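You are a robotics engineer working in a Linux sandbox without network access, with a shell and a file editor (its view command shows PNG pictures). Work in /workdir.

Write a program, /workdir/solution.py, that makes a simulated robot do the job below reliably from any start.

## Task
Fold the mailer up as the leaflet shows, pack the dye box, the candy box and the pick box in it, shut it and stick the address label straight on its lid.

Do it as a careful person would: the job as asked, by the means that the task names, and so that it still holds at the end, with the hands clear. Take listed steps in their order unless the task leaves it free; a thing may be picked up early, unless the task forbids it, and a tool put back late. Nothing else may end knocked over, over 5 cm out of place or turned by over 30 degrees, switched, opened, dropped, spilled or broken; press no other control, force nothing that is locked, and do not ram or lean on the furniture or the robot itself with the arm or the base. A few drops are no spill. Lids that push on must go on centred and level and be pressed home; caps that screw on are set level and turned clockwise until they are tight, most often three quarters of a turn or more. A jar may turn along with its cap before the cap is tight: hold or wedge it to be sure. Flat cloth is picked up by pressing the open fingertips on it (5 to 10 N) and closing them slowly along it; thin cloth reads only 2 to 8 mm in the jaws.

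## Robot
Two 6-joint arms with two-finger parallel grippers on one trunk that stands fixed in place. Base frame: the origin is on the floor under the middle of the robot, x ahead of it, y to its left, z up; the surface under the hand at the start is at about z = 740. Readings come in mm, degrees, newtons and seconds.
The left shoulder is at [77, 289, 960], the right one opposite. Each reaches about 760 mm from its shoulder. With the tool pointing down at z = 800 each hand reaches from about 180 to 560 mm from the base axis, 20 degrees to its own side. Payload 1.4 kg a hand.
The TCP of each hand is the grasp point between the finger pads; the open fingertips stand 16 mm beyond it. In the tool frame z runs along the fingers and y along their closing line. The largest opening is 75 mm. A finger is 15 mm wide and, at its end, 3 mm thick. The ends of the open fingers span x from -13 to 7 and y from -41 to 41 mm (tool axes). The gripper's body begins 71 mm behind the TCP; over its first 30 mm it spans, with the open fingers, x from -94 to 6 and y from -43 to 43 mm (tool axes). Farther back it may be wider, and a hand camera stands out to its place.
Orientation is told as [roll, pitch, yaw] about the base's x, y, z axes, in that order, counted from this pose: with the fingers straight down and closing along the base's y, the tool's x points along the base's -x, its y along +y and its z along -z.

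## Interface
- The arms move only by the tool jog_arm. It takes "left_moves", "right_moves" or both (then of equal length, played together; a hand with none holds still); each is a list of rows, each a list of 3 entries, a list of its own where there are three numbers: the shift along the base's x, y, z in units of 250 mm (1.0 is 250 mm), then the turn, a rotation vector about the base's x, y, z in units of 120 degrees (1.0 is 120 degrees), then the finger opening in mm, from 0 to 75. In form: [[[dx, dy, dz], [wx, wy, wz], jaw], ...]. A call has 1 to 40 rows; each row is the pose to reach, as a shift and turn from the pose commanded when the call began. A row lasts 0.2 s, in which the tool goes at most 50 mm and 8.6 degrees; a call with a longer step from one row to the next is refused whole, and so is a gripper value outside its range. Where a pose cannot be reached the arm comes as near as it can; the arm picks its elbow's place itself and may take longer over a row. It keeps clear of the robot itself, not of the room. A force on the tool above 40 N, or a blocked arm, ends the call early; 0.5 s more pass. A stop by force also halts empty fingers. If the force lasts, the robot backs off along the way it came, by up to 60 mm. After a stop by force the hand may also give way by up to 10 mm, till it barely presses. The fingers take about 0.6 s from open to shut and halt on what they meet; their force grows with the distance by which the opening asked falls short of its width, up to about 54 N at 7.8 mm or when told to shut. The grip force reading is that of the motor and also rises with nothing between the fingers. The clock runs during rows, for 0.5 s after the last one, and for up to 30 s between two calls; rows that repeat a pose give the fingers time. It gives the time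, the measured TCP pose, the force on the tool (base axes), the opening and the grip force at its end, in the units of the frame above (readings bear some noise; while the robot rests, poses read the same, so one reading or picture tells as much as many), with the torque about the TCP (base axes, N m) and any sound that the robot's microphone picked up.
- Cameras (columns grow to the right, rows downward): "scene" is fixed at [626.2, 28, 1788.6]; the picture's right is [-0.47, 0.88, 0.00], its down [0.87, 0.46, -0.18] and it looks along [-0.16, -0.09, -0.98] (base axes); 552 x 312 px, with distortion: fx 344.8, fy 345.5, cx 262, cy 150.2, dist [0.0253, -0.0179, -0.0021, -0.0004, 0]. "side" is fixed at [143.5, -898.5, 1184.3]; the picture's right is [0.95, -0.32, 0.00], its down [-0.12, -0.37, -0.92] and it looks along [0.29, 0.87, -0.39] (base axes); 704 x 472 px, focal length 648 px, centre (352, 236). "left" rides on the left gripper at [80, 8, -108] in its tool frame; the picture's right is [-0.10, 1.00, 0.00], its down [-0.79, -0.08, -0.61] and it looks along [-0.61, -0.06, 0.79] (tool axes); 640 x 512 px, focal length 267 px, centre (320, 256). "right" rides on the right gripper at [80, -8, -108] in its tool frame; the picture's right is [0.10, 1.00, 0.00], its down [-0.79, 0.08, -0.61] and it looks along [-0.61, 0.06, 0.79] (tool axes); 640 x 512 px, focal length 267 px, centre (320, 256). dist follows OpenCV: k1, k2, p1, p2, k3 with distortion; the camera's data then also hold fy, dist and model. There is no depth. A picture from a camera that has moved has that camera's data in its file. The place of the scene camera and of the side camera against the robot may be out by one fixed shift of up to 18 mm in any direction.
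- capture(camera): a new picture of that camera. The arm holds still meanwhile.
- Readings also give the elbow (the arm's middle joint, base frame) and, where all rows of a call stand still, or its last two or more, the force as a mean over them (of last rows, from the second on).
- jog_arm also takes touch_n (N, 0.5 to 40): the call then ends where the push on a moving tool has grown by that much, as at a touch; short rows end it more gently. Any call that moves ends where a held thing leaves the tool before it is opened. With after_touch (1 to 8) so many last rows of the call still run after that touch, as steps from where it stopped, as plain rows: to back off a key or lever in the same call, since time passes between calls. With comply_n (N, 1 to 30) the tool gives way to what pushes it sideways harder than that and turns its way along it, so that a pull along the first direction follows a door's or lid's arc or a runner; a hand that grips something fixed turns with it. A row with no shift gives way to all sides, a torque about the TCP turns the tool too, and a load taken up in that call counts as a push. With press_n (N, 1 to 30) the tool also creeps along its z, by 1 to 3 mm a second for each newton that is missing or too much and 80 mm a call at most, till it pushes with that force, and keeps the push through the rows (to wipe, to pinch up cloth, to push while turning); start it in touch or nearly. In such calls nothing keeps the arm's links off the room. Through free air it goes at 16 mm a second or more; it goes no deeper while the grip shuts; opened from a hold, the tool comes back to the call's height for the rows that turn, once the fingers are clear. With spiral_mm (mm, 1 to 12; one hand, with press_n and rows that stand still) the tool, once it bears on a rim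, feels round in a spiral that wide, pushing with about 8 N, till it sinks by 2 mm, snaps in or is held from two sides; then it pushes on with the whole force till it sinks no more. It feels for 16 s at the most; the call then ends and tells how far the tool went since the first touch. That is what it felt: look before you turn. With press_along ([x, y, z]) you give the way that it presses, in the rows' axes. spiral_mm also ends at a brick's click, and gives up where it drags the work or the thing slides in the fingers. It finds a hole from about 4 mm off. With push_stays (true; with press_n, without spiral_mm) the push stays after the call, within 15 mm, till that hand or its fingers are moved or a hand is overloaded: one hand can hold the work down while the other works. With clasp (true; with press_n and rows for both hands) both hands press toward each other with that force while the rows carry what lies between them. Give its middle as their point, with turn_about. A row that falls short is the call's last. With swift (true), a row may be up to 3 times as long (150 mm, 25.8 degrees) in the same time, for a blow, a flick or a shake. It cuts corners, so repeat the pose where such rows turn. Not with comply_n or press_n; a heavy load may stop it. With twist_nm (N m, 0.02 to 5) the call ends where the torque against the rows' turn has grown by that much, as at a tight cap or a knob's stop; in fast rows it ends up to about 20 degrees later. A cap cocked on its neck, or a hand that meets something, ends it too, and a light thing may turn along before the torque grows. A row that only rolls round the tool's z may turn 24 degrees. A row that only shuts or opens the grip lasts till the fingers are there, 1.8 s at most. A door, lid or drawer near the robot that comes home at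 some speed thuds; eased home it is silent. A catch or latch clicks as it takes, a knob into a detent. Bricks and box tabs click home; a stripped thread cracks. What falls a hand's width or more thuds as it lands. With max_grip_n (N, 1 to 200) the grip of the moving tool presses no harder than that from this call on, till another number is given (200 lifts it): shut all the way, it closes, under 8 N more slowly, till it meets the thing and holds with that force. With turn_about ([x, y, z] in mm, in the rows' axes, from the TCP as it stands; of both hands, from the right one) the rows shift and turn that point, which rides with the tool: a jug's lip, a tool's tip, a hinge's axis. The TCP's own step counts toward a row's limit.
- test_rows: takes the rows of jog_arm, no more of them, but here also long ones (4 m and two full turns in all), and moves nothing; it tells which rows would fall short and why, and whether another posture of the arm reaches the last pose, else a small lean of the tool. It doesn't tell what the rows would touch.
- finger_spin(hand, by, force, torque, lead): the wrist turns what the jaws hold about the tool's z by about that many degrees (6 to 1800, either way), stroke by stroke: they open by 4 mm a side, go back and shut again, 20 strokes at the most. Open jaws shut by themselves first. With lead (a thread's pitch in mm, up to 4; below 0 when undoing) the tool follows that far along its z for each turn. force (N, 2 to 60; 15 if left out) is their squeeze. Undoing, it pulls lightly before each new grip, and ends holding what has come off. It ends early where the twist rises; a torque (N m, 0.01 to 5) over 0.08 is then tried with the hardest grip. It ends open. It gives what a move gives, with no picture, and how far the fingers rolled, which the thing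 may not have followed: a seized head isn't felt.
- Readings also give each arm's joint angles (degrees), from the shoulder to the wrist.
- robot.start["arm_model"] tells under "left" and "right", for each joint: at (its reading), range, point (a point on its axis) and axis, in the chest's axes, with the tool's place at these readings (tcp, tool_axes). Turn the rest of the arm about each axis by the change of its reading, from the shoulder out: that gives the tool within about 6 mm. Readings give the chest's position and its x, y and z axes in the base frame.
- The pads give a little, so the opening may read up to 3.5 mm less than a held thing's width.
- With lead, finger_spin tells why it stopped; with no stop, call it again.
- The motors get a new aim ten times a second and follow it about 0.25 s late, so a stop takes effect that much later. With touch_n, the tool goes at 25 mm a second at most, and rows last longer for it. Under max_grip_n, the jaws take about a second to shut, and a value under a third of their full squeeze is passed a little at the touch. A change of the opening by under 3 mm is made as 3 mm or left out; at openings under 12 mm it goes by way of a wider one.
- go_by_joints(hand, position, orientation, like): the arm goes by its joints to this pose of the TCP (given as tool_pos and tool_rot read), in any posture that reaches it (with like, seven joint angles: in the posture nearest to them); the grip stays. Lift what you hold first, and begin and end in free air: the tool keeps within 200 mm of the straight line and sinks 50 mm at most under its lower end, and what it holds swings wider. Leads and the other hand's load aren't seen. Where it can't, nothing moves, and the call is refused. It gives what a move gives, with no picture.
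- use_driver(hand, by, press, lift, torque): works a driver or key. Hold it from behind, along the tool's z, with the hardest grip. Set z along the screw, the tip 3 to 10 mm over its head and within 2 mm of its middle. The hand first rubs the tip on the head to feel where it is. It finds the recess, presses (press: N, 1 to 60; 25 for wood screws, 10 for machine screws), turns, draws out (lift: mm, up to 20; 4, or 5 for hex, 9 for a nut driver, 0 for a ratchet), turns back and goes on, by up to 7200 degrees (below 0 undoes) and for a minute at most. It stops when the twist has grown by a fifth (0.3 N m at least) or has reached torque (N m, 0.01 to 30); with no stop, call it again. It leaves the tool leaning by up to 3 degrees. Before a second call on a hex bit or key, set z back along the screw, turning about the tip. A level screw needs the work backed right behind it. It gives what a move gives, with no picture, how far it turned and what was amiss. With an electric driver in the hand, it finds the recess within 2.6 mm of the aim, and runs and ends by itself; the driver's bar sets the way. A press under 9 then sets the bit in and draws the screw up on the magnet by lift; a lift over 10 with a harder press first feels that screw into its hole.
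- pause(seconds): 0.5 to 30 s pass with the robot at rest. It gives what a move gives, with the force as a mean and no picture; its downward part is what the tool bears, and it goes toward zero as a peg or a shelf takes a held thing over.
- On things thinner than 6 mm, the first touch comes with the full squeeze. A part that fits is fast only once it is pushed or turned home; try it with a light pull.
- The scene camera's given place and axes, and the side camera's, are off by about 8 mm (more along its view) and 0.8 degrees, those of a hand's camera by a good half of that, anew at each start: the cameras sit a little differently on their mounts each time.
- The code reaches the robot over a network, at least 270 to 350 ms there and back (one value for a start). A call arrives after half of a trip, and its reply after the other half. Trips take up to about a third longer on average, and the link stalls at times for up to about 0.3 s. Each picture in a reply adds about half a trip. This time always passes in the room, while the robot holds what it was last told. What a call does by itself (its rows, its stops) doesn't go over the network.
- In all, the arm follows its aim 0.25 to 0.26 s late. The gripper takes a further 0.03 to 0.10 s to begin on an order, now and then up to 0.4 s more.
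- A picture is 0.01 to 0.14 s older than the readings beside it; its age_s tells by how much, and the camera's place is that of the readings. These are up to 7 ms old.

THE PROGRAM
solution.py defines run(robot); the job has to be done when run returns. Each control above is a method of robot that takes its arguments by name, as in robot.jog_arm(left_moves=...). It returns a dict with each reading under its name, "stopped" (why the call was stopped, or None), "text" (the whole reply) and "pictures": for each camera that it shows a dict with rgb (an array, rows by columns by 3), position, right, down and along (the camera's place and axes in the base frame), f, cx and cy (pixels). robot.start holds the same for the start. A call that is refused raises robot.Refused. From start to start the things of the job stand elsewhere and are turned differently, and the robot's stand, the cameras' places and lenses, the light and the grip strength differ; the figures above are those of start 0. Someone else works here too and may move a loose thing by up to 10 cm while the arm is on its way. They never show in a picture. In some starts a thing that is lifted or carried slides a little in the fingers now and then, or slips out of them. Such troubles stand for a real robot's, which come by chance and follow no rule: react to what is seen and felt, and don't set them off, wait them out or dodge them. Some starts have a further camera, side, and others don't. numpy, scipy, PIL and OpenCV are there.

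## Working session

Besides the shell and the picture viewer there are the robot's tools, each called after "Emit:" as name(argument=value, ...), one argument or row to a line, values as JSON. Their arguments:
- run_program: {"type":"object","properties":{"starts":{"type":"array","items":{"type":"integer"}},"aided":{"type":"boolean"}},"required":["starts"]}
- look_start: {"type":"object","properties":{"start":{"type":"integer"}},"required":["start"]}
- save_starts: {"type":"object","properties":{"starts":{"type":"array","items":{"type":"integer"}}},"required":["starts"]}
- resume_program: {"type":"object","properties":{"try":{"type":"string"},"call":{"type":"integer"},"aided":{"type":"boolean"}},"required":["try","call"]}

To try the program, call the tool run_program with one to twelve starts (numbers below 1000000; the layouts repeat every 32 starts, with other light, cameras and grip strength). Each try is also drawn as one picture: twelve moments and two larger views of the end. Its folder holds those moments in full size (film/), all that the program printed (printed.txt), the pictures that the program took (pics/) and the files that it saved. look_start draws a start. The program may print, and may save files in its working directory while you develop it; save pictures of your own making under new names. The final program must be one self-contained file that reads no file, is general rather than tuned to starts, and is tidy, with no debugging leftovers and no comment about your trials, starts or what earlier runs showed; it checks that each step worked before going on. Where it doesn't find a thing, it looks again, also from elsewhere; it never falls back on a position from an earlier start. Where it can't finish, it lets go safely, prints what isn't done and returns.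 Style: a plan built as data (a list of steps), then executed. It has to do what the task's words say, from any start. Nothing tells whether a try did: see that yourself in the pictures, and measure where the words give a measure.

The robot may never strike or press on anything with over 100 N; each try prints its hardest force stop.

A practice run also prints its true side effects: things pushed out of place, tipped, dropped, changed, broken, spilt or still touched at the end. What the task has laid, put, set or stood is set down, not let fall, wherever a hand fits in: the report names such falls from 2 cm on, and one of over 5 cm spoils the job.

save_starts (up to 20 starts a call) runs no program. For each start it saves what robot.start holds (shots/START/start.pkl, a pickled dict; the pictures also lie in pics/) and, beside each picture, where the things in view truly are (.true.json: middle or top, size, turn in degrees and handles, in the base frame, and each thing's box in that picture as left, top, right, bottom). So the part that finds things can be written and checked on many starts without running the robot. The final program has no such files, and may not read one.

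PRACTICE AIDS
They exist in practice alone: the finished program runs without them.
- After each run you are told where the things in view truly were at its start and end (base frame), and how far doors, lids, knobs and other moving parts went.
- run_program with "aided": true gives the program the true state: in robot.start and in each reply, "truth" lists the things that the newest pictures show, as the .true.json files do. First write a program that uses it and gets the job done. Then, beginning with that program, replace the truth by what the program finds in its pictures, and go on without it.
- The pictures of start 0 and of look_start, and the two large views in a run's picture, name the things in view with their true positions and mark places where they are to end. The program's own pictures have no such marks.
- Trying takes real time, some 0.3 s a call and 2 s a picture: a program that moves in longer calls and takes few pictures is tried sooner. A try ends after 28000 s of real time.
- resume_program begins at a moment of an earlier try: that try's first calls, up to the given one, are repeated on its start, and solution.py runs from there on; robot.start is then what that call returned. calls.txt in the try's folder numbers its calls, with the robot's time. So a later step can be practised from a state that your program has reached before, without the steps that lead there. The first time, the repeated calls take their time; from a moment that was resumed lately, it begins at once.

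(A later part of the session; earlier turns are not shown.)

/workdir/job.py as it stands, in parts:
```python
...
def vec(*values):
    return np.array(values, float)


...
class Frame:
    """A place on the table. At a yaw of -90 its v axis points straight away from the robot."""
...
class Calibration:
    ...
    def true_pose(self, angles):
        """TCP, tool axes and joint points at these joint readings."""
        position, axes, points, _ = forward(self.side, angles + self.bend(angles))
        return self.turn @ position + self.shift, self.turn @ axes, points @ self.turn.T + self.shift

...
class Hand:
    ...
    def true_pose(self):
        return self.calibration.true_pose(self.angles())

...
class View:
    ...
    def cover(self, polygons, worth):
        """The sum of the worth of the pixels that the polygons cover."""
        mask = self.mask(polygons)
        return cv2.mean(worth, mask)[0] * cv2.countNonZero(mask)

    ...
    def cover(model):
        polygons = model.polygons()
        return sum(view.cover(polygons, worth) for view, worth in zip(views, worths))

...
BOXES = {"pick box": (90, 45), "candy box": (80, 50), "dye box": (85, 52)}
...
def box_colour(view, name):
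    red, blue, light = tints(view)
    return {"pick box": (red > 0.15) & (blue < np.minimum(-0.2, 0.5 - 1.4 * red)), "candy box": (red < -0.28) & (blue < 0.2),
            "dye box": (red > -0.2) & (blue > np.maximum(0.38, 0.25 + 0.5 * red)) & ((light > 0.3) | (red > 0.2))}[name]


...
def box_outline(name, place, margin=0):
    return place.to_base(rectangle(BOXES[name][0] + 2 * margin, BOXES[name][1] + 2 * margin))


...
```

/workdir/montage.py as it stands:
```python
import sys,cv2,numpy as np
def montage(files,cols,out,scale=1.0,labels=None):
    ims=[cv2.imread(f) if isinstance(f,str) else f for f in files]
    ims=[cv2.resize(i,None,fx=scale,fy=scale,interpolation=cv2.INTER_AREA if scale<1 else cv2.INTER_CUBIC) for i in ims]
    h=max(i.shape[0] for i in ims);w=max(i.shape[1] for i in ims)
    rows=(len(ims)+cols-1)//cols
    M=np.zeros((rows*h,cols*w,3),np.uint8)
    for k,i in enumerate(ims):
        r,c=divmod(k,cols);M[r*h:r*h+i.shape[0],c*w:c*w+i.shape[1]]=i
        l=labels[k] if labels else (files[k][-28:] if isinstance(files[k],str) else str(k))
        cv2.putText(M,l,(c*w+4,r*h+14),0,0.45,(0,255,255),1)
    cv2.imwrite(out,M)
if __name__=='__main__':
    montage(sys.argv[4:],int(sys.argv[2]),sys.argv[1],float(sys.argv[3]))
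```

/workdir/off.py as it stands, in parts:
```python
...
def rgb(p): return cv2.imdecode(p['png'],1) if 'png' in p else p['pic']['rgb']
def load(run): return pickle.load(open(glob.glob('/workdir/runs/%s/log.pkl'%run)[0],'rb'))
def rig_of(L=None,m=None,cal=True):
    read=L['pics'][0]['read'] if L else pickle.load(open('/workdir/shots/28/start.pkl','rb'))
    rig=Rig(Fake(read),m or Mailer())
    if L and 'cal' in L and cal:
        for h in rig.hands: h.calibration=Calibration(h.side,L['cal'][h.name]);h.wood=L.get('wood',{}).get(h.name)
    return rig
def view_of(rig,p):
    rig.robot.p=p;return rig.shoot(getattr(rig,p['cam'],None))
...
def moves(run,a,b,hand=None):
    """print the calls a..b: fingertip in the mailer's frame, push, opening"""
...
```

View /workdir/v/a.png

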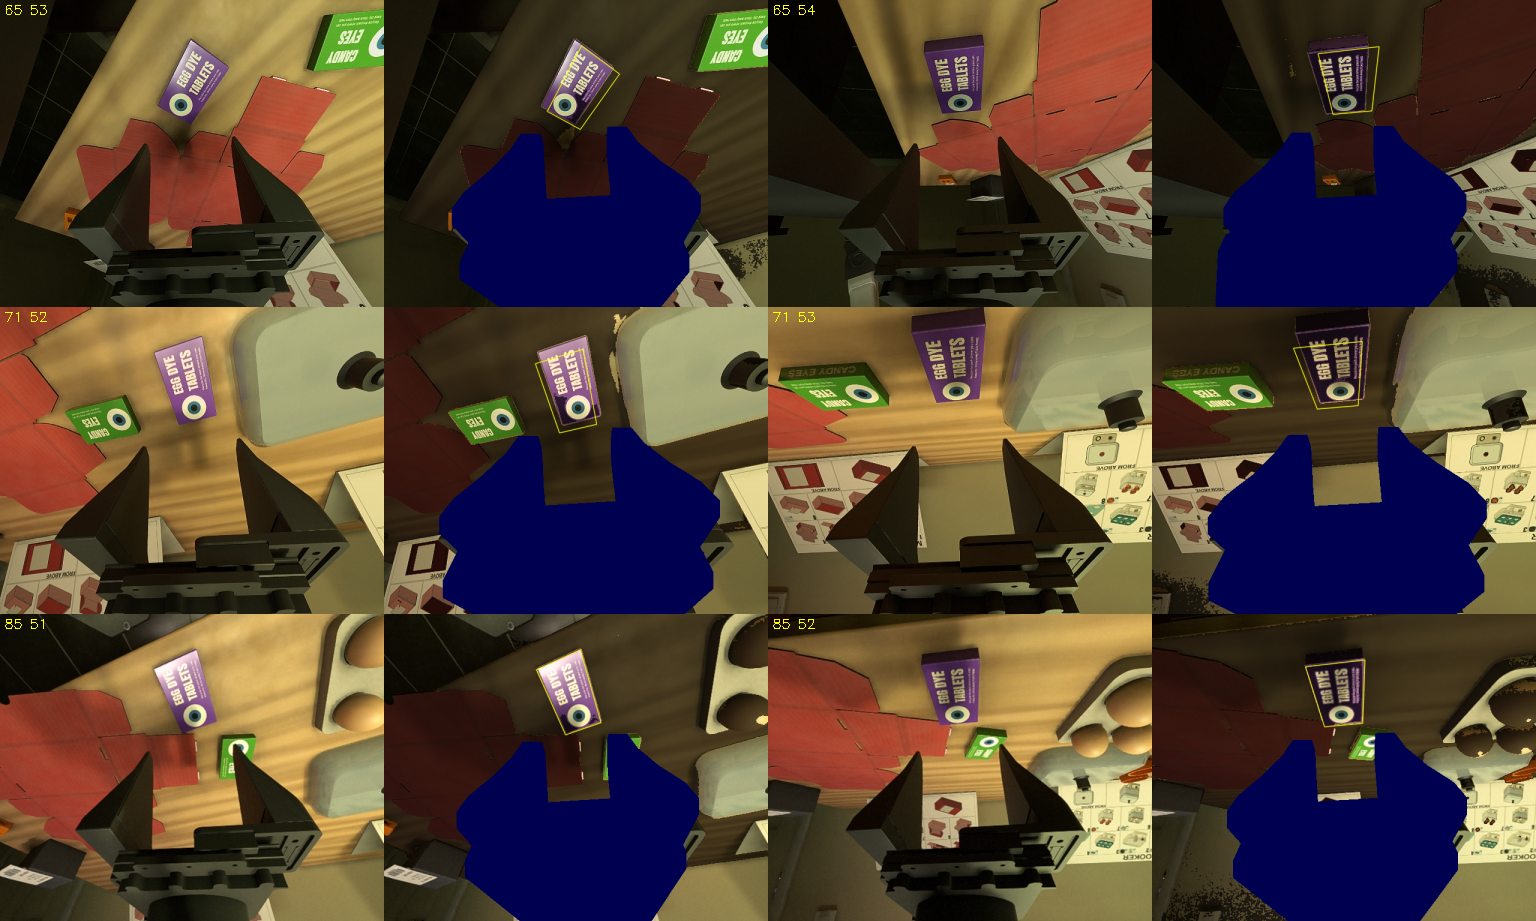

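```bash
cd /workdir && cat > t1.py <<'E'
from off import *
import os
for d in sorted(glob.glob('runs/13[4-6]_*')):
    if not os.path.exists(d+'/log.pkl'): continue
    L=pickle.load(open(d+'/log.pkl','rb'));rig=rig_of(L)
    if not L.get('wood') or L['wood']['left'] is None: continue
    mv={m['n']:m for m in L['moves']};out=[]
    for i,p in enumerate(L['pics']):
        m=mv.get(p['n']-1)
        if m and any(w.startswith('take_box') for w in m['where']) and p['cam'] in('left','right'):
            v=view_of(rig,p);tip=getattr(rig,p['cam']).true_pose()[0]
            ts=[t for t in p['truth'] if t['name'] in BOXES]
            if not ts: out.append('none');continue
            t=min(ts,key=lambda t:np.linalg.norm(vec(*t['centre'][:2])-tip[:2]));pl=Frame(*t['centre'][:2],t['yaw']);o=[box_outline(t['name'],pl)+(0,0,16)]
            out.append('%s %.2f'%(t['name'][0],v.cover(o,box_colour(v,t['name'])*v.open)/max(1,v.cover(o,v.open*1.))))
    print(d[5:],' '.join(out[:9]))
E
python3 t1.py; for s in 77 81 95 76 68; do echo == $s; tail -12 runs/136_start$s/printed.txt; done
```

```text
134_start49 
134_start50 
134_start52 
134_start53 
134_start54 
134_start55 
134_start56 
134_start57 
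134_start58 
134_start61 
134_start62 
134_start63 
135_start0 d 0.65 p 0.57 c 0.57 p 0.63 c 0.65
135_start15 d 0.77 c 0.64
135_start19 p 0.02 d 0.62 c 0.70 p 0.56 c 0.76 c 0.75 c 0.80 d 0.66
135_start2 d 0.33 c 0.68 p 0.60 c 0.66 d 0.51 d 0.50 d 0.54 d 0.52 d 0.54
135_start20 d 0.63 p 0.66 c 0.69 p 0.84 c 0.73 c 0.73 d 0.58
135_start27 d 0.82 c 0.73
135_start28 d 0.63 p 0.40 c 0.66 p 0.68 c 0.71 d 0.63
135_start29 p 0.41 d 0.70 c 0.66 p 0.32 c 0.64 d 0.77 d 0.75
135_start3 p 0.61 d 0.61 p 0.86
135_start5 d 0.63 c 0.64 p 0.73 c 0.58
135_start6 c 0.57 d 0.53 p 0.62 c 0.60 c 0.58 d 0.54
135_start9 d 0.62 c 0.65 p 0.56 c 0.54 c 0.46 c 0.44 d 0.58
136_start65 d 0.59 d 0.59 d 0.58 d 0.58 d 0.59 d 0.58 d 0.58 d 0.59 d 0.58
136_start68 d 0.55 c 0.57 d 0.49 c 0.59 p 0.62
136_start71 d 0.57 d 0.57 d 0.57 d 0.57 d 0.58 d 0.58 d 0.57 d 0.58 d 0.57
136_start74 d 0.65 d 0.69 c 0.62 d 0.71 c 0.67 p 0.56
136_start76 d 0.68 c 0.71 d 0.55 c 0.63
136_start77 d 0.80 p 0.87 d 0.72 c 0.70 p 0.84
136_start78 d 0.83 c 0.70 d 0.87 d 0.85 c 0.74 c 0.74 p 0.76
136_start80 d 0.62 c 0.60 d 0.67 d 0.70 c 0.66 p 0.88
136_start81 p 0.33 d 0.53 c 0.64 d 0.61 c 0.71 p 0.86
136_start85 d 0.71 d 0.71 d 0.72 d 0.71 d 0.70 d 0.71 d 0.71 d 0.71 d 0.71
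136_start94 d 0.66 p 0.73 d 0.74 c 0.54 p 0.70
136_start95 d 0.71 p 0.14 c 0.48 d 0.74 c 0.67 p 0.64
== 77
24 stick_label n651 t1411 M 392,-40,-92 d2,1,0 
   find_label_over p111 (None, 'true', (([72.6, 41.6], 270.0), 872.0))
Could not press the label down: the label does not lie straight on the lid
   n 655 ['press_label:2432']
   look 113 n 667 share 0.37 
   look 113 n 667 share 0.37 
   look 114 n 669 share 0.45 
   find_label_over p115 (([42.3, -43.8], 42.0), 'true', (([44.5, -43.5], 226.0), 813.0))
Could not press the label down: the label does not lie straight on the lid
   n 671 ['press_label:2432']
FAILED 25 n 681 RuntimeError('step') []
end M 397,-40,-91 d5,3,1 LIW=96 ROW=90 RWT=83 RIW=96 RBE=90 LWT=83 RFE=90 RLW=89 LOW=90 LFE=90 FW=89 LBE=90 BW=91 LLW=89 L=91 TF=88 real 2035
== 81
23 take_label n626 t1327 M 389,-29,-92 d3,-1,0 
24 stick_label n645 t1369 M 390,-28,-92 d4,-0,0 
   look 107 n 647 share 0.46 
   find_label_over p109 (None, 'true', (([68.9, 31.4], -82.0), 879.0))
Could not press the label down: the label does not lie straight on the lid
   n 651 ['press_label:2432']
   look 111 n 663 share 0.44 
   find_label_over p113 (None, 'true', (([59.9, 33.1], -82.0), 887.0))
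Could not press the label down: the label does not lie straight on the lid
   n 667 ['press_label:2432']
FAILED 25 n 677 RuntimeError('step') []
end M 388,-30,-91 d2,-2,1 FW=89 RFE=90 LLW=89 LFE=90 RIW=98 RWT=81 ROW=90 LIW=98 LBE=90 LOW=90 LWT=81 BW=91 L=91 TF=88 RBE=90 RLW=89 real 1990
== 95
21 fold_flap n601 t1296 M 396,-75,-102 d-3,-1,-0 LLW=88
22 shut_lid n625 t1354 M 395,-70,-103 d-3,1,-0 L=91 TF=88
23 take_label n635 t1381 M 395,-70,-103 d-3,1,-0 
24 stick_label n654 t1424 M 395,-70,-103 d-3,1,-0 
   find_label_over p115 (None, 'true', (([71.1, 52.3], 266.0), 881.0))
Could not press the label down: the label does not lie straight on the lid
   n 658 ['press_label:2432']
   find_label_over p119 (None, 'true', (([80.8, 41.2], 274.0), 875.0))
Could not press the label down: the label does not lie straight on the lid
   n 674 ['press_label:2432']
FAILED 25 n 684 RuntimeError('step') []
end M 394,-69,-103 d-4,2,-0 ROW=90 RWT=83 RIW=96 RFE=90 RBE=90 LLW=89 LIW=96 LWT=83 LOW=90 LBE=90 LFE=90 BW=91 FW=89 L=91 RLW=89 TF=88 real 2067
== 76
11 raise_back_wall n379 t792 M 360,60,-89 d3,-4,-0 BW=28 LBE=90
12 raise_back_wall n390 t813 M 358,62,-90 d0,-1,-0 BW=55
13 set_back_wall_upright n392 t816 M 365,60,-90 d3,-3,-0 BW=87
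14 fold_right_wall n405 t844 M 365,61,-90 d3,-2,-0 
15 fold_left_wall n436 t908 M 397,-90,-102 d1,-1,-12 ROW=90 RWT=80 RIW=100 BW=90
16 pack_box n458 t953 M 399,-91,-102 d1,-3,-1 LOW=90 LWT=81 LIW=98
Could not pack the candy box: the candy box is not to be found
   n 487 ['pack_box:2177', 'park_box:2079', 'look_for_box:1929']
Could not pack the candy box: the candy box is not to be found
   n 506 ['pack_box:2177', 'park_box:2079', 'look_for_box:1929']
FAILED 17 n 516 RuntimeError('step') []
end M 400,-90,-102 d2,-2,-1 RBE=90 ROW=90 RWT=80 RIW=99 BW=89 RFE=90 LOW=90 LFE=90 LWT=81 FW=89 LBE=90 LIW=98 real 1479
== 68
21 fold_flap n564 t1232 M 400,-100,-100 d0,-8,-1 LLW=88
   look 99 n 569 share 0.80 L -1/nan TF 89/84
   look 100 n 587 share 0.54 L 51/50
   look 106 n 619 share 0.54 L 57/56
Could not shut the lid: the lid does not stay shut
   n 632 ['shut_lid:2342']
   look 114 n 672 share 0.52 L 55/54
   look 117 n 688 share 0.53 L 56/54
Could not shut the lid: the lid does not stay shut
   n 701 ['shut_lid:2342']
FAILED 22 n 711 RuntimeError('step') []
end M 504,-116,-103 d-19,-5,0 RFE=90 LLW=89 ROW=90 RWT=80 FW=91 RIW=99 LOW=90 LBE=90 LWT=82 BW=90 LIW=97 LFE=90 L=64 RBE=90 RLW=88 TF=66 real 2155
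```

```bash
cd /workdir && cat src/i_fold.py
```

```text
# ---------------------------------------------------------------- folding: skills

def stroke(hand, leaf, angle, top, tilt):
    """Creases a panel upward: one finger holds the card down behind the hinge, the other turns the free edge up."""
    flat, span = angle < 6, leaf.length * polar(angle)[0]
    behind = leaf.gap if flat else min(9, 75 - span)
    wide, tilt, grip = min(75, span + behind + 7), tilt if flat else 1.5, leaf.length - 15 if flat else 0
    astride = leaf.astride(-tilt, wide, behind if flat else wide - span - 7, 9)
    hand.travel(astride.shifted(z=70))
    hand.go(astride.shifted(z=12))
    miss = np.clip(hand.miss(astride)[:2], -4, 4)

    def landed(jaw, height, grip=None, shoving=False):
        spot = leaf.astride(-tilt, jaw, behind, height, leaf.press, grip, shoving).shifted(*miss)
        return spot.centred() if flat else spot

    if not flat:
        hand.go(landed(wide, 9).pressing(0), speed=30, rest=1)
    height = 1.8 + hand.settle(landed(wide, 1.8))
    hand.go(landed(span + behind, height, grip, not flat), rest=8, max_grip_n=leaf.squeeze * (1.6 if angle > 22 else 1))
    caught = angle > 22 or hand.opening > span - 8
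    if caught:
        hand.go(*[leaf.astride(turned, hand.opening, behind, height, leaf.press, grip, turned > 0 or not flat)
                  for turned in np.r_[np.linspace(-tilt, 5, 8), 12:top:7, top]], spin=25, rest=1)
    if not caught or flat or not 1 < hand.opening < 0.6 * leaf.length:
        turned, jaw = top if caught else -tilt, hand.opening
        eased = leaf.astride(turned, jaw, behind, height + 1, 0, grip)
        hand.go(eased, eased, leaf.astride(turned, min(75, jaw + 12), behind, height + 2), rest=2, max_grip_n=leaf.squeeze)
        hand.go(leaf.astride(0.6 * turned, 75, behind, 35), leaf.astride(0, 75, behind, 90), max_grip_n=200)
        return
    hand.go(leaf.astride(0, 3, HALF, height + 1, 8, 0), rest=4, max_grip_n=200)
    hand.go(*[leaf.astride(turned, 3, HALF, height + 1 + turned / 30, 0.6 * leaf.press, 0) for turned in np.linspace(0, 25, 9)],
            spin=20, rest=3)
    hand.go(*[leaf.astride(turned, 3, HALF, height + 2, 2, 0) for turned in np.linspace(25, -10, 5)])
    hand.go(leaf.astride(-10, 24, 10, height + 5), rest=3)
    hand.go(leaf.astride(-5, 24, -5, height + 90))


def look_at_leaf(job, hand, leaf):
    """Measures a panel's crease from above and in front, however the mailer is turned."""
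    target = job.mailer.to_base(hand.mirror @ vec(*leaf.hinge, 0))
    spot = OVER_FRONT.shifted(-50, 64) if leaf.crease == "front wall" else ABOVE.shifted(-100, -92)
    job.look(hand, spot, {leaf.crease: (-2, 100)}, Frame(*target[:2]))
    return job.angle(leaf.crease)


def raise_leaf(job, hand, leaf, goal, top=44):
    """Strokes a panel up till it stays at an angle."""
    for tilt in (2.2, 3.4, 1.2, 4.6, 2.8, 0.4, 5.4, 1.8, 4.0, 2.4):
        if look_at_leaf(job, hand, leaf) >= goal:
            return
        try:
            stroke(hand, leaf, job.angle(leaf.crease), top, tilt)
        except Trouble as trouble:
            print(f"While stroking the {leaf.crease}: {trouble}")
            hand.grip(75, max_grip_n=200)
            hand.go(leaf.astride(0, 75, 0, 10), leaf.astride(0, 75, 0, 90), speed=80)
    raise Trouble(f"the {leaf.crease} does not come up")


def take_leaf(job, hand, leaf, radius, angle):
    """Pinches a panel that stands up, with the fingers at an angle near its own."""
    around = leaf.pinched(angle, radius, 40 if angle > 55 else 30)
    hand.travel(around.backed(55), rest=1)
    hand.go(around, speed=80, rest=1)
    try:
        hand.pinch(leaf.pinched(angle, radius))
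    except Trouble:
        hand.leave(30)
        raise


def best_handle(job, way):
    """The hand and the back ear by which the blank gets farthest along a way, and how far that is."""
    def progress(choice):
        hand, leaf = choice
        angle = job.angle(leaf.crease)
        hold = leaf.pinched(max(angle, 50), 30)
        start = hand.leeway([hold, hold.backed(55)] + (leaf.strokes() if angle < 42 else []))
        leeways = np.array([start] + [hand.leeway([hold], place) for place in way])
        count = int(np.argmax(np.append(leeways, -1) < 4)) - 1
        return count * (1 if angle < 42 else 2) + min(leeways[:count + 1].min(initial=60), 15) / 20, count

    choices = [(hand, back_ear(hand, sign, flip, lean)) for hand in job.rig.hands
               for sign in (1, -1) for lean in (25, -25, 12, -12, 0, 32, -32) for flip in (0, 180)]
    best = max(choices, key=progress)
    return *best, progress(best)[1]


def bring_blank(job, spots, slack=6):
    """Slides the blank, by a back ear, to a place for the work at these spots."""
    demand = mailer_demand(job, spots)
    goal = best_station(job, demand, job.mailer)
    for _ in range(8):
        if demand.cost(job.mailer) < demand.cost(goal) + slack or job.mailer.distance(goal) + 3 * abs(wrap(goal.yaw - job.mailer.yaw)) < 16:
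            return
        way = route(job, goal)
        hand, leaf, count = best_handle(job, way)
        if count < 1:
            raise Trouble("no ear of the blank is within reach")
        rest(hand.other)
        if look_at_leaf(job, hand, leaf) < 42:
            raise_leaf(job, hand, leaf, 45)
            continue
        angle = job.angle(leaf.crease) + 3
        take_leaf(job, hand, leaf, 30, angle)
        carry(job, hand, leaf.pinched(angle, 30), way[:count])
        hand.leave(22, 60)
        look_at_leaf(job, hand, leaf)
        slack = max(slack, 25)
    raise Trouble("the blank does not come to its place")


@contextmanager
def held_down(hand, spot):
    """The hand presses the card on the table meanwhile."""
    hand.travel(spot.pressing(0).shifted(z=90))
    hand.go(spot.pressing(0).shifted(z=14), rest=1)
    hand.settle(spot)
    yield
    hand.go(spot.pressing(0).shifted(z=90))
    rest(hand)


def lay_out(job):
    """Clears the boxes out of the way and brings the blank to where both hands can work on it."""
    work = side_work(job) + tipping_work(job.rig.right) + front_stroke_work(job.rig.right)
    park_boxes(job, plan_places(job, work))
    bring_blank(job, work)


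def fold_back_ear(job, hand):
    leaf = back_ear(hand)
    if hand.leeway(leaf.strokes()) < 8:
        leaf = back_ear(hand, lean=31)
    rest(hand.other)
    raise_leaf(job, hand, leaf, 44)
    if job.angle(leaf.crease) > 82:
        return
    with held_down(hand.other, ON_BASE):
        for _ in range(3):
            if look_at_leaf(job, hand, leaf) > 82:
                break
            hand.travel(ear_push(35, 62).shifted(z=70))
            hand.go(ear_push(35, 62))
            hand.go(*[ear_push(angle, force=max(0, angle - 70) / 13) for angle in np.linspace(50, 158, 9)], speed=50, rest=8)
            hand.go(*[ear_push(angle) for angle in (130, 100, 75)], ear_push(65, 70), ear_push(70, 120), speed=90)
    if look_at_leaf(job, hand, leaf) < 78:
        raise Trouble(f"the {leaf.crease} does not stay up")


def crease_inner_wall(job, hand):
    """Lifts the inner wall's edge a little, so that a finger gets under it later."""
    rest(hand.other)
    raise_leaf(job, hand, inner_wall(hand), 14)


def take_back_ear(hand, hold):
    """Pinches a standing back ear at a spot."""
    around = hold.opened(30)
    hand.travel(around.backed(80))
    hand.go(around.backed(40))
    hand.go(around, speed=80, rest=1)
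    hand.pinch(hold)


def crease_front_wall(job):
    """One hand presses the front wall on the table while the other tips the rest of the blank up by a back ear."""
    hand = min(job.rig.hands, key=lambda each: mailer_demand(job, tipping_work(each)).cost(job.mailer))
    crease = f"{hand.name} back ear"
    rest(hand.other)
    job.look(hand, ABOVE.shifted(20), {crease: (65, 105)})
    ear = job.angle(crease)
    take_back_ear(hand, tipped_up(0, ear))
    with held_down(hand.other, ON_FLAT_FRONT):
        hand.go(*[tipped_up(angle, ear) for angle in np.linspace(0, TIPPED_UP, 14)], speed=60, spin=25, rest=12)
        hand.go(*[tipped_up(angle, ear) for angle in np.linspace(TIPPED_UP, 30, 7)], speed=80)
    hand.go(*[tipped_up(angle, ear) for angle in np.linspace(30, 0, 7)], speed=80, rest=1)
    hand.leave()
    if look_at_leaf(job, hand, front_wall()) < 10:
        raise Trouble("the front wall stays flat")


def fold_front_wall(job):
    """Strokes the front wall up, then bends it well beyond upright so that it stays standing."""
    def cost(hand):
        demand = mailer_demand(job, front_wall_work(hand))
        return demand.cost(best_station(job, demand, job.mailer)) + mailer_demand(job, front_stroke_work(hand)).cost(job.mailer)

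    hand = min(job.rig.hands[::-1], key=cost)
    rest(hand.other)
    if job.angle("front wall") < 48:
        if min(each.leeway([spot]) for each, spot in front_stroke_work(hand)) < 0:
            bring_blank(job, front_stroke_work(hand))
            rest(hand.other)
        look_at_leaf(job, hand, front_wall())
        rest(hand)
        with held_down(hand.other, ON_SIDE):
            raise_leaf(job, hand, front_wall(), 48, top=40)
    leaf = front_wall(20, 35)
    for _ in range(3):
        angle = look_at_leaf(job, hand, leaf)
        if angle > 80:
            return
        angle = max(angle, min(angle + 9, 80))
        take_leaf(job, hand, leaf, 34, angle)
        carry(job, hand, leaf.pinched(angle, 34), way_to_station(job, front_wall_work(hand)))
        hand.swing([leaf.pinched(turned, 34) for turned in np.linspace(angle, 148, 9)], 14, rest=6, push_stays=True)
        job.rig.call("pause", seconds=30)
        hand.swing([leaf.pinched(turned, 34) for turned in np.linspace(148, 85, 6)], 8)
        job.mailer.angles[leaf.crease] = 85
        hand.nudge((0, 0, 12), speed=50, rest=1)
        hand.anchor()
        carry(job, hand, leaf.pinched(85, 34), way_to_station(job, ear_work(job)))
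        hand.leave()
    raise Trouble("the front wall does not stay up")


def fold_front_ear(job, hand):
    crease = f"{hand.name} front ear"
    spans = {"front wall": (70, 100), crease: (-35, 110)}
    rest(hand)
    with held_down(hand.other, ON_SIDE):
        for _ in range(4):
            job.look(hand, OVER_FRONT, spans)
            angle = job.angle(crease)
            if angle > 80:
                return
            start = max(angle, 14)
            around = front_ear_hold(angle, 56, start)
            hand.go(around.shifted(z=80), around, rest=1)
            hand.go(front_ear_hold(start, 10), speed=20)
            hand.pinch(front_ear_hold(start))
            hand.go(*[front_ear_hold(turned) for turned in np.linspace(start, 158, 12)], rest=10)
            hand.go(*[front_ear_hold(turned) for turned in np.linspace(158, 87, 6)])
            hand.grip(24)
            hand.go(front_ear_hold(87, 24).shifted(z=80))
            job.mailer.angles[crease] = 87
    raise Trouble(f"the {crease} does not stay folded")


def raise_back_wall(job, hand, goal):
    """Takes the back wall over from the other hand and swings it up to an angle by an ear. The hand then keeps it up."""
    crease, lean = f"{hand.name} back ear", 37 - goal
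    if job.keeper is not hand:
        if not job.keeper:
            rest(hand.other)
        job.look(hand, BEFORE, {"back wall": (job.angle("back wall") - 20, job.angle("back wall") + 10)})
        first, ear = job.angle("back wall"), np.clip(job.angle(crease), 84, 92)
        take_back_ear(hand, back_ear_hold(first, lean, ear))
        keeper, job.keeper = job.keeper, hand
        if keeper:
            keeper.leave(distance=70)
            rest(keeper)
        hand.swing([back_ear_hold(wall, lean, np.interp(wall - first, (0, 20), (ear, 90))) for wall in np.linspace(first, goal, 7)],
                   8 if goal < 40 else 12, rest=5, push_stays=True)
        job.mailer.angles.update({"back wall": goal, crease: 90})


def set_back_wall_upright(job):
    """Sees that the back wall stands just short of upright, so that the side walls pass it, and swings it there if not."""
    hand, hinge = job.keeper, vec(0, 59, HALF)
    for _ in range(4):
        job.look(hand.other, BEFORE, {"back wall": (50, 100)})
        if 80 < job.angle("back wall") < 88:
            return
        hold, turns = hand.spot(), map(rx, np.linspace(0, 85 - job.angle("back wall"), 5))
        hand.swing([replace(hold, tip=hinge + turn @ (hold.tip - hinge), turn=turn @ hold.turn) for turn in turns], 12, rest=5, push_stays=True)
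    if job.angle("back wall") < 76:
        raise Trouble("the back wall does not come up")


def roll(job, hand):
    """Rolls a side wall over the two ears, pushing near its top so that both creases there break."""
    def cost(shift):
        return mailer_demand(job, done_by(hand, [spot.shifted(v=shift) for spot in ROLL_START])).cost(job.mailer) + abs(shift) / 2

    shift = min((0, -10, -20, 15, 30), key=cost)
    above, beside, low, under = (spot.shifted(v=shift) for spot in ROLL_START)
    hand.travel(above)
    hand.go(beside)
    hand.go(low, speed=60, rest=2)
    hand.go(under, *ROLL_UP, speed=60, rest=1)
    job.mailer.angles.update({f"{hand.name} {part}": angle for part, angle in zip(WALL_PARTS, (50, 35, 70))})
    hand.go(*ROLL_IN, speed=35, rest=1)


def press_home(hand):
    """The fingers squeeze a rolled wall's tabs to their slots and ease off; then the palm presses the wall down."""
    heard = hand.go(on_rolled(30, 34), on_rolled(20), speed=25, rest=1)
    for ease in (7, 11, 5, 15, 7):
        heard += hand.go(replace(on_rolled(9), grip=0), speed=25, rest=4, max_grip_n=200)
        if hand.opening < 6:
            raise Trouble("the wall has not come along")
        if hand.opening < 10:
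            heard += hand.grip(0, 3, max_grip_n=ease)
            height = 29
            while heard.count("click") < 2 and hand.force < 27 and height > 12:
                heard += hand.go(replace(on_rolled(9, height, 10), grip=0), speed=15, rest=2)
                height -= min(3, (33 - hand.force) / 6)
        if heard.count("click") > (ease == 7):
            hand.grip(20, max_grip_n=200)
            hand.go(on_rolled(20), on_rolled(20, 95), speed=80)
            return
        heard += hand.go(on_rolled(hand.opening + 5), speed=30, rest=1, max_grip_n=200)
    raise Trouble("its tabs do not click")


def roll_wall(job, hand, hold):
    """Rolls a side wall, again if need be, while the other hand keeps its hold on the mailer."""
    for attempt in range(4):
        hold()
        job.look(hand, BEFORE.shifted(70), {f"{hand.name} {part}": (0, 95) for part in WALL_PARTS if attempt})
        try:
            roll(job, hand)
            press_home(hand)
            job.mailer.angles.update(rolled(hand))
            return
        except Trouble as trouble:
            print(f"While rolling the {hand.name} wall: {trouble}")
        hand.leave(40, 85)
    raise Trouble(f"the {hand.name} wall does not click home")


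def take_wall(hand, spot, back):
    """Takes hold of a standing wall from above."""
    hand.travel(spot.opened(34).backed(back))
    hand.go(spot.opened(34).backed(42), rest=1)
    hand.go(spot.opened(34), speed=80, rest=1)
    hand.pinch(spot)
    hand.go(spot.pressing(8), rest=1)


def release_wall(hand):
    hand.grip(30)
    hand.nudge(-60 * hand.aim[1][:, 2], speed=100)
    rest(hand)


def fold_right_wall(job):
    left, right = job.rig.hands
    roll_wall(job, right, lambda: left.grip(0, rest=6, press_n=12, press_along=DOWN, push_stays=True))
    job.keeper = None


def fold_left_wall(job):
    left, right = job.rig.hands
    job.look(right, BEFORE)
    take_wall(right, ON_WALL, 85)
    if left.opening < 10:
        left.grip(20)
        left.anchor()
        left.go(left.spot().shifted(z=70), left.spot().shifted(90, -20, 90), speed=80)
    rest(left)
    carry(job, right, ON_WALL, way_to_station(job, roll_work(left)))
    roll_wall(job, left, lambda: right.go(ON_WALL.pressing(8), rest=1))
    rest(left)
    carry(job, right, ON_WALL, straight_way(job.mailer, job.folded))
    release_wall(right)


def bring_mailer(job):
    """Slides the folded mailer back to its place for packing and shutting, if it has strayed. Tells whether it had."""
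    mailer, goal = job.mailer, job.folded
    if mailer.distance(goal) < 30 and mailer.x > goal.x - 14 and abs(wrap(mailer.yaw - goal.yaw)) < 9:
        return False
    hand = max(job.rig.hands, key=lambda each: min(each.leeway([ON_WALL], place) for place in (mailer, goal)))
    rest(hand.other)
    take_wall(hand, ON_WALL, 85)
    carry(job, hand, ON_WALL, straight_way(mailer, goal))
    release_wall(hand)
    return True
```

```bash
cd /workdir && cat > t1.py <<'E'
from off import *
for s in (81,95,77,74,78,80,94):
    L=load('136_start%d'%s)
    ns=[m['n'] for m in L['moves'] if any(w.startswith('stick_label') for w in m['where'])]
    tk=[m for m in L['moves'] if any(w.startswith('take_label') for w in m['where'])]
    print('==',s,'jaw at take',[round(m['read']['right_opening'],1) for m in tk[-3:]], 'cal',L['cal']['right'].round(1)[:12])
    if s in (81,95,74): moves('136_start%d'%s,ns[0]+3,ns[-1])
E
python3 t1.py; ls runs/136_start81/film | head -20; tail -30 runs/136_start81/calls.txt | cut -c1-150
```

```text
== 81 jaw at take [0.3, 0.3, 0.3] cal [ 9.2  1.5 -1.6 -0.2 -1.3 -0.2 -0.3  0.3  0.2  1.  -1.5 -2.4]
630 1337 travel:411  l tip [367.  -68.7 199.4] jaw 0.0 push [-0. -0.  1.] F [-2.  0. -1.] r tip [ 28.5 -28.6 178.9] jaw 0.3 push [ 4. -5. -1.] F [-0. -3. -1.]  
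631 1340 stick_label:2416  r tip [ 33.4 -29.3 133.6] jaw 0.3 push [-0.  0.  1.] F [-0. -1.  2.]  
632 1343 stick_label:2417  r tip [ 34.6 -29.8  86.6] jaw 0.3 push [-1.  1.  0.] F [ 1. -1.  2.]  
633 1345 stick_label:2418  r tip [ 35.1 -30.7  78.1] jaw 0.3 push [-2.  4. -1.] F [-1. -2.  3.]  
634 1348 travel:411  l tip [ 38.6  16.7 161.2] jaw 0.0 push [-2. -0. -1.] F [-5.  3. -2.]  
635 1349 held_down:1632  l tip [35.9 18.7 87.5] jaw 0.0 push [-3. -0. -3.] F [1. 0. 1.] r tip [ 35.4 -30.6  77.7] jaw 0.3 push [-2.  4. -1.] F [-1. -1.  3.]  
636 1352 settle:468  l tip [37.2 18.3 70.8] jaw 0.0 push [ 1. -0. -6.] F [-5.  2.  5.]  
637 1353 settle:468   
638 1354 settle:468   
639 1355 settle:468  l tip [37.3 17.8 70.1] jaw 0.0 push [ -2.   0. -10.] F [-1.  1. 12.]  
640 1357 stick_label:2420  r tip [ 34.4 -29.9  80.3] jaw 10.2 push [-0.  0.  1.] F [ 1.  2. -0.]  
641 1360 stick_label:2421  r tip [ 32.2 -54.   89.3] jaw 10.2 push [ 2. -6.  1.] F [ 1.  2. -4.]  
642 1361 stick_label:2422  r tip [ 29.2 -68.6 136.9] jaw 10.2 push [ 5. -9.  0.] F [ 1. -1. -2.]  
643 1362 held_down:1635  l tip [ 32.5  24.  157.8] jaw 0.0 push [ 4. -3.  6.] F [ 1. -1. -2.] r tip [ 32.9 -69.7 136. ] jaw 10.2 push [ 0. -2.  1.] F [ 1. -1. -2.]  
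644 1365 travel:411  l tip [361.8 -66.9 199.1] jaw 0.0 push [ 1. -1.  1.] F [ 2. -0.  1.]  
645 1369 travel:411  l tip [365.1 -68.2 198.9] jaw 0.0 push [ 1. -0.  2.] F [ 4. -0.  0.] r tip [316.6 -46.5 198.9] jaw 10.2 push [-2. -3.  3.] F [-3.  1. -2.]  
== 95 jaw at take [0.0, 0.4, 0.4] cal [-6.2  2.6 -1.2  0.1 -1.2  0.2  0.3 -0.   0.1 -1.3  1.2  1.7]
639 1391 travel:411  l tip [ 384.9 -156.3  200.2] jaw 0.0 push [-1. -1. -0.] F [-3. -1. -1.] r tip [ 28.1 -29.3 176.3] jaw 0.4 push [  8. -11.   0.] F [ 0. -2. -0.]  
640 1393 stick_label:2416  r tip [ 32.6 -29.5 132.8] jaw 0.4 push [ 0. -0.  1.] F [-1. -0.  3.]  
641 1397 stick_label:2417  r tip [ 34.4 -29.7  87.3] jaw 0.4 push [0. 1. 0.] F [-0. -0.  2.]  
642 1399 stick_label:2418  r tip [ 34.7 -30.4  78.1] jaw 0.4 push [-1.  2. -1.] F [-1. -0.  2.]  
643 1402 travel:411  l tip [ 37.6  25.1 161.5] jaw 0.0 push [-2. -2. -1.] F [-3.  2. -2.]  
644 1404 held_down:1632  l tip [37.1 19.3 89.9] jaw 0.0 push [-6.  3. -7.] F [0. 0. 1.]  
645 1406 settle:468  l tip [37.8 17.7 69.5] jaw 0.0 push [ 0.  0. -6.] F [-0. -0.  6.]  
646 1407 settle:468   
647 1409 settle:468   
648 1410 settle:468   
649 1412 stick_label:2420  r tip [ 33.7 -30.1  79.4] jaw 10.1 push [ 0. -1.  1.] F [0. 1. 0.]  
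650 1414 stick_label:2421  l tip [37.  16.8 68.2] jaw 0.0 push [-0.  1. -9.] F [ 2. -0. 11.] r tip [ 33.7 -54.9  89.3] jaw 10.1 push [ 1. -2.  2.] F [ 0. -1. -4.]  
651 1416 stick_label:2422  r tip [ 29.6 -70.  134.7] jaw 10.1 push [  8. -10.   2.] F [ 1. -0. -2.]  
652 1417 held_down:1635  l tip [ 33.5  26.8 163.2] jaw 0.0 push [ 1. -5. -1.] F [-5.  4.  1.] r tip [ 34.1 -70.8 134.7] jaw 10.1 push [ 1. -2.  2.] F [ 1.  0. -2.]  
653 1420 travel:411  l tip [ 382.2 -152.5  200.5] jaw 0.0 push [ 1. -1. -2.] F [3. 0. 2.]  
654 1424 travel:411  l tip [ 384.6 -154.   200.2] jaw 0.0 push [ 0. -0. -1.] F [ 3.  1. -1.] r tip [280.    1.9 200.3] jaw 10.1 push [-1. -3. -0.] F [-4.  1. -1.]  
== 77 jaw at take [0.0, 0.0, 0.0] cal [-5.   2.1 -0.5  0.2 -1.1  0.2  0.3 -0.1  0.1 -2.5  0.8 -0.4]
== 74 jaw at take [0.0, 0.0, 0.0] cal [ 5.1  1.6 -2.3 -0.1 -1.2  0.1  0.1  0.   0.7  2.1  1.4  3.2]
648 1455 travel:411  l tip [ 401.9 -121.4  201.6] jaw 0.0 push [-0. -0. -4.] F [-3. -0. -1.] r tip [ 30.5 -28.4 177.5] jaw 0.0 push [ 3. -7.  1.] F [-0. -3.  1.]  
649 1457 stick_label:2416  r tip [ 34.7 -29.7 133.3] jaw 0.0 push [-0.  1.  1.] F [-0. -0.  2.]  
650 1461 stick_label:2417  r tip [ 34.7 -30.   85.5] jaw 0.0 push [-0.  0.  1.] F [-1. -1.  3.]  
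651 1463 stick_label:2418  r tip [ 34.7 -29.9  78.4] jaw 0.0 push [-1.  1. -1.] F [-1. -2.  4.]  
652 1466 travel:411  l tip [ 36.   23.3 161.1] jaw 0.0 push [-0. -3.  0.] F [-4.  2. -1.]  
653 1468 held_down:1632  l tip [36.9 17.5 87.1] jaw 0.0 push [-3.  1. -3.] F [ 0. -0.  2.]  
654 1470 settle:468  l tip [37.7 17.6 69.4] jaw 0.0 push [ 0.  1. -6.] F [ 1. -1.  6.]  
655 1471 settle:468   
656 1473 settle:468  l tip [36.9 16.7 68.5] jaw 0.0 push [-0.  1. -8.] F [ 4.  0. 11.]  
657 1474 settle:468   
658 1476 stick_label:2420  r tip [ 35.2 -29.7  80.4] jaw 9.9 push [ 0. -2.  1.] F [ 1.  2. -3.]  
659 1479 stick_label:2421  r tip [ 32.1 -53.9  89.9] jaw 9.9 push [ 2. -6.  1.] F [ 1.  1. -3.]  
660 1480 stick_label:2422  r tip [ 32.8 -68.1 137. ] jaw 9.9 push [  4. -13.   2.] F [ 1. -1. -3.]  
661 1482 held_down:1635  l tip [ 32.   25.3 161.8] jaw 0.0 push [ 2. -4.  1.] F [-3.  2. -1.] r tip [ 34.9 -68.6 137.1] jaw 9.9 push [ 2. -9.  3.] F [ 1. -1. -3.]  
662 1485 travel:411  l tip [ 399.5 -119.8  197.8] jaw 0.0 push [ 1. -1.  5.] F [ 3. -1.  0.]  
663 1488 travel:411  l tip [ 401.2 -121.   197.8] jaw 0.0 push [ 0. -0.  6.] F [3. 1. 0.] r tip [277.3 -26.  197.4] jaw 9.9 push [-2. -4.  7.] F [-2.  1. -2.]  
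== 78 jaw at take [0.0, 0.0, 0.0] cal [ 3.6 -0.6 -0.4 -0.  -0.8 -0.3 -0.4 -0.1  0.   0.1 -3.   0.9]
== 80 jaw at take [0.0, 0.0, 0.0] cal [ 0.2  1.8 -1.8 -0.1 -1.1 -0.  -0.  -0.   0.  -2.1  0.6  1. ]
== 94 jaw at take [0.0, 0.0, 0.0] cal [-3.1  1.6 -0.8 -0.3 -1.1  0.   0.   0.1 -0.   0.2 -0.8  1.8]
00_0s.png
01_50s.png
02_93s.png
03_153s.png
04_246s.png
05_380s.png
06_530s.png
07_744s.png
08_918s.png
09_1133s.png
10_1327s.png
11_1412s.png
650 1376.9 s jog_arm
651 1377.2 s capture
652 1377.8 s capture
653 1379.0 s jog_arm
654 1380.8 s jog_arm
655 1382.0 s jog_arm
656 1383.0 s go_by_joints
657 1384.0 s jog_arm
658 1385.8 s jog_arm
659 1387.0 s jog_arm
660 1388.0 s go_by_joints
661 1390.1 s jog_arm
662 1392.7 s jog_arm
663 1393.0 s capture
664 1395.1 s jog_arm
665 1395.4 s capture
666 1398.3 s jog_arm
667 1398.6 s capture
668 1399.2 s capture
669 1400.3 s jog_arm
670 1402.1 s jog_arm
671 1403.3 s jog_arm
672 1404.3 s go_by_joints
673 1405.3 s jog_arm
674 1407.1 s jog_arm
675 1408.3 s jog_arm
676 1409.3 s go_by_joints
677 1411.3 s jog_arm
678 1411.6 s capture
679 1412.1 s capture
```

```bash
cd /workdir && cat > t1.py <<'E'
from off import *
ims=[];labs=[]
for s in (81,95,77,74):
    L=load('136_start%d'%s);ps=L['pics']
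    tk=[m['n'] for m in L['moves'] if any(w.startswith('take_label') for w in m['where'])]
    k=[i for i,p in enumerate(ps) if p['n']>=tk[0]-1][:5]
    for i in k:
        p=ps[i];t=[(t['centre'],t['yaw']) for t in p['truth'] if t['name']=='address label']
        print(s,i,p['n'],p['cam'],t)
        ims.append(cv2.resize(rgb(p)[...,::-1],(640,512)));labs.append('%d %d n%d'%(s,i,p['n']))
montage(ims,5,'v/a.png',.55,labs)
E
python3 t1.py
```

```text
81 103 616 right [([631.0, -251.0, 815.0], -73.0)]
81 104 618 right [([631.0, -251.0, 815.0], -73.0)]
81 105 626 right [([607.0, -257.0, 918.0], -67.0)]
81 106 628 left [([607.0, -257.0, 919.0], -67.0)]
81 107 647 right [([300.0, -86.0, 945.0], 179.0)]
95 110 625 right [([481.0, -283.0, 815.0], -83.0)]
95 111 627 right [([481.0, -283.0, 815.0], -83.0)]
95 112 635 right [([455.0, -285.0, 922.0], -76.0)]
95 113 637 left [([455.0, -286.0, 922.0], -76.0)]
95 114 656 right [([320.0, -111.0, 959.0], 168.0)]
77 106 623 right [([583.0, -328.0, 815.0], -71.0)]
77 107 625 right [([583.0, -328.0, 815.0], -71.0)]
77 108 633 right [([564.0, -337.0, 898.0], -73.0)]
77 109 635 left [([564.0, -337.0, 898.0], -73.0)]
77 110 653 right [([312.0, -98.0, 944.0], 179.0)]
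74 104 634 right [([598.0, -321.0, 815.0], -117.0)]
74 105 636 right [([598.0, -321.0, 815.0], -117.0)]
74 106 644 right [([575.0, -308.0, 893.0], -118.0)]
74 107 646 left [([575.0, -309.0, 894.0], -118.0)]
74 108 665 right [([405.0, -73.0, 812.0], -98.0)]
```

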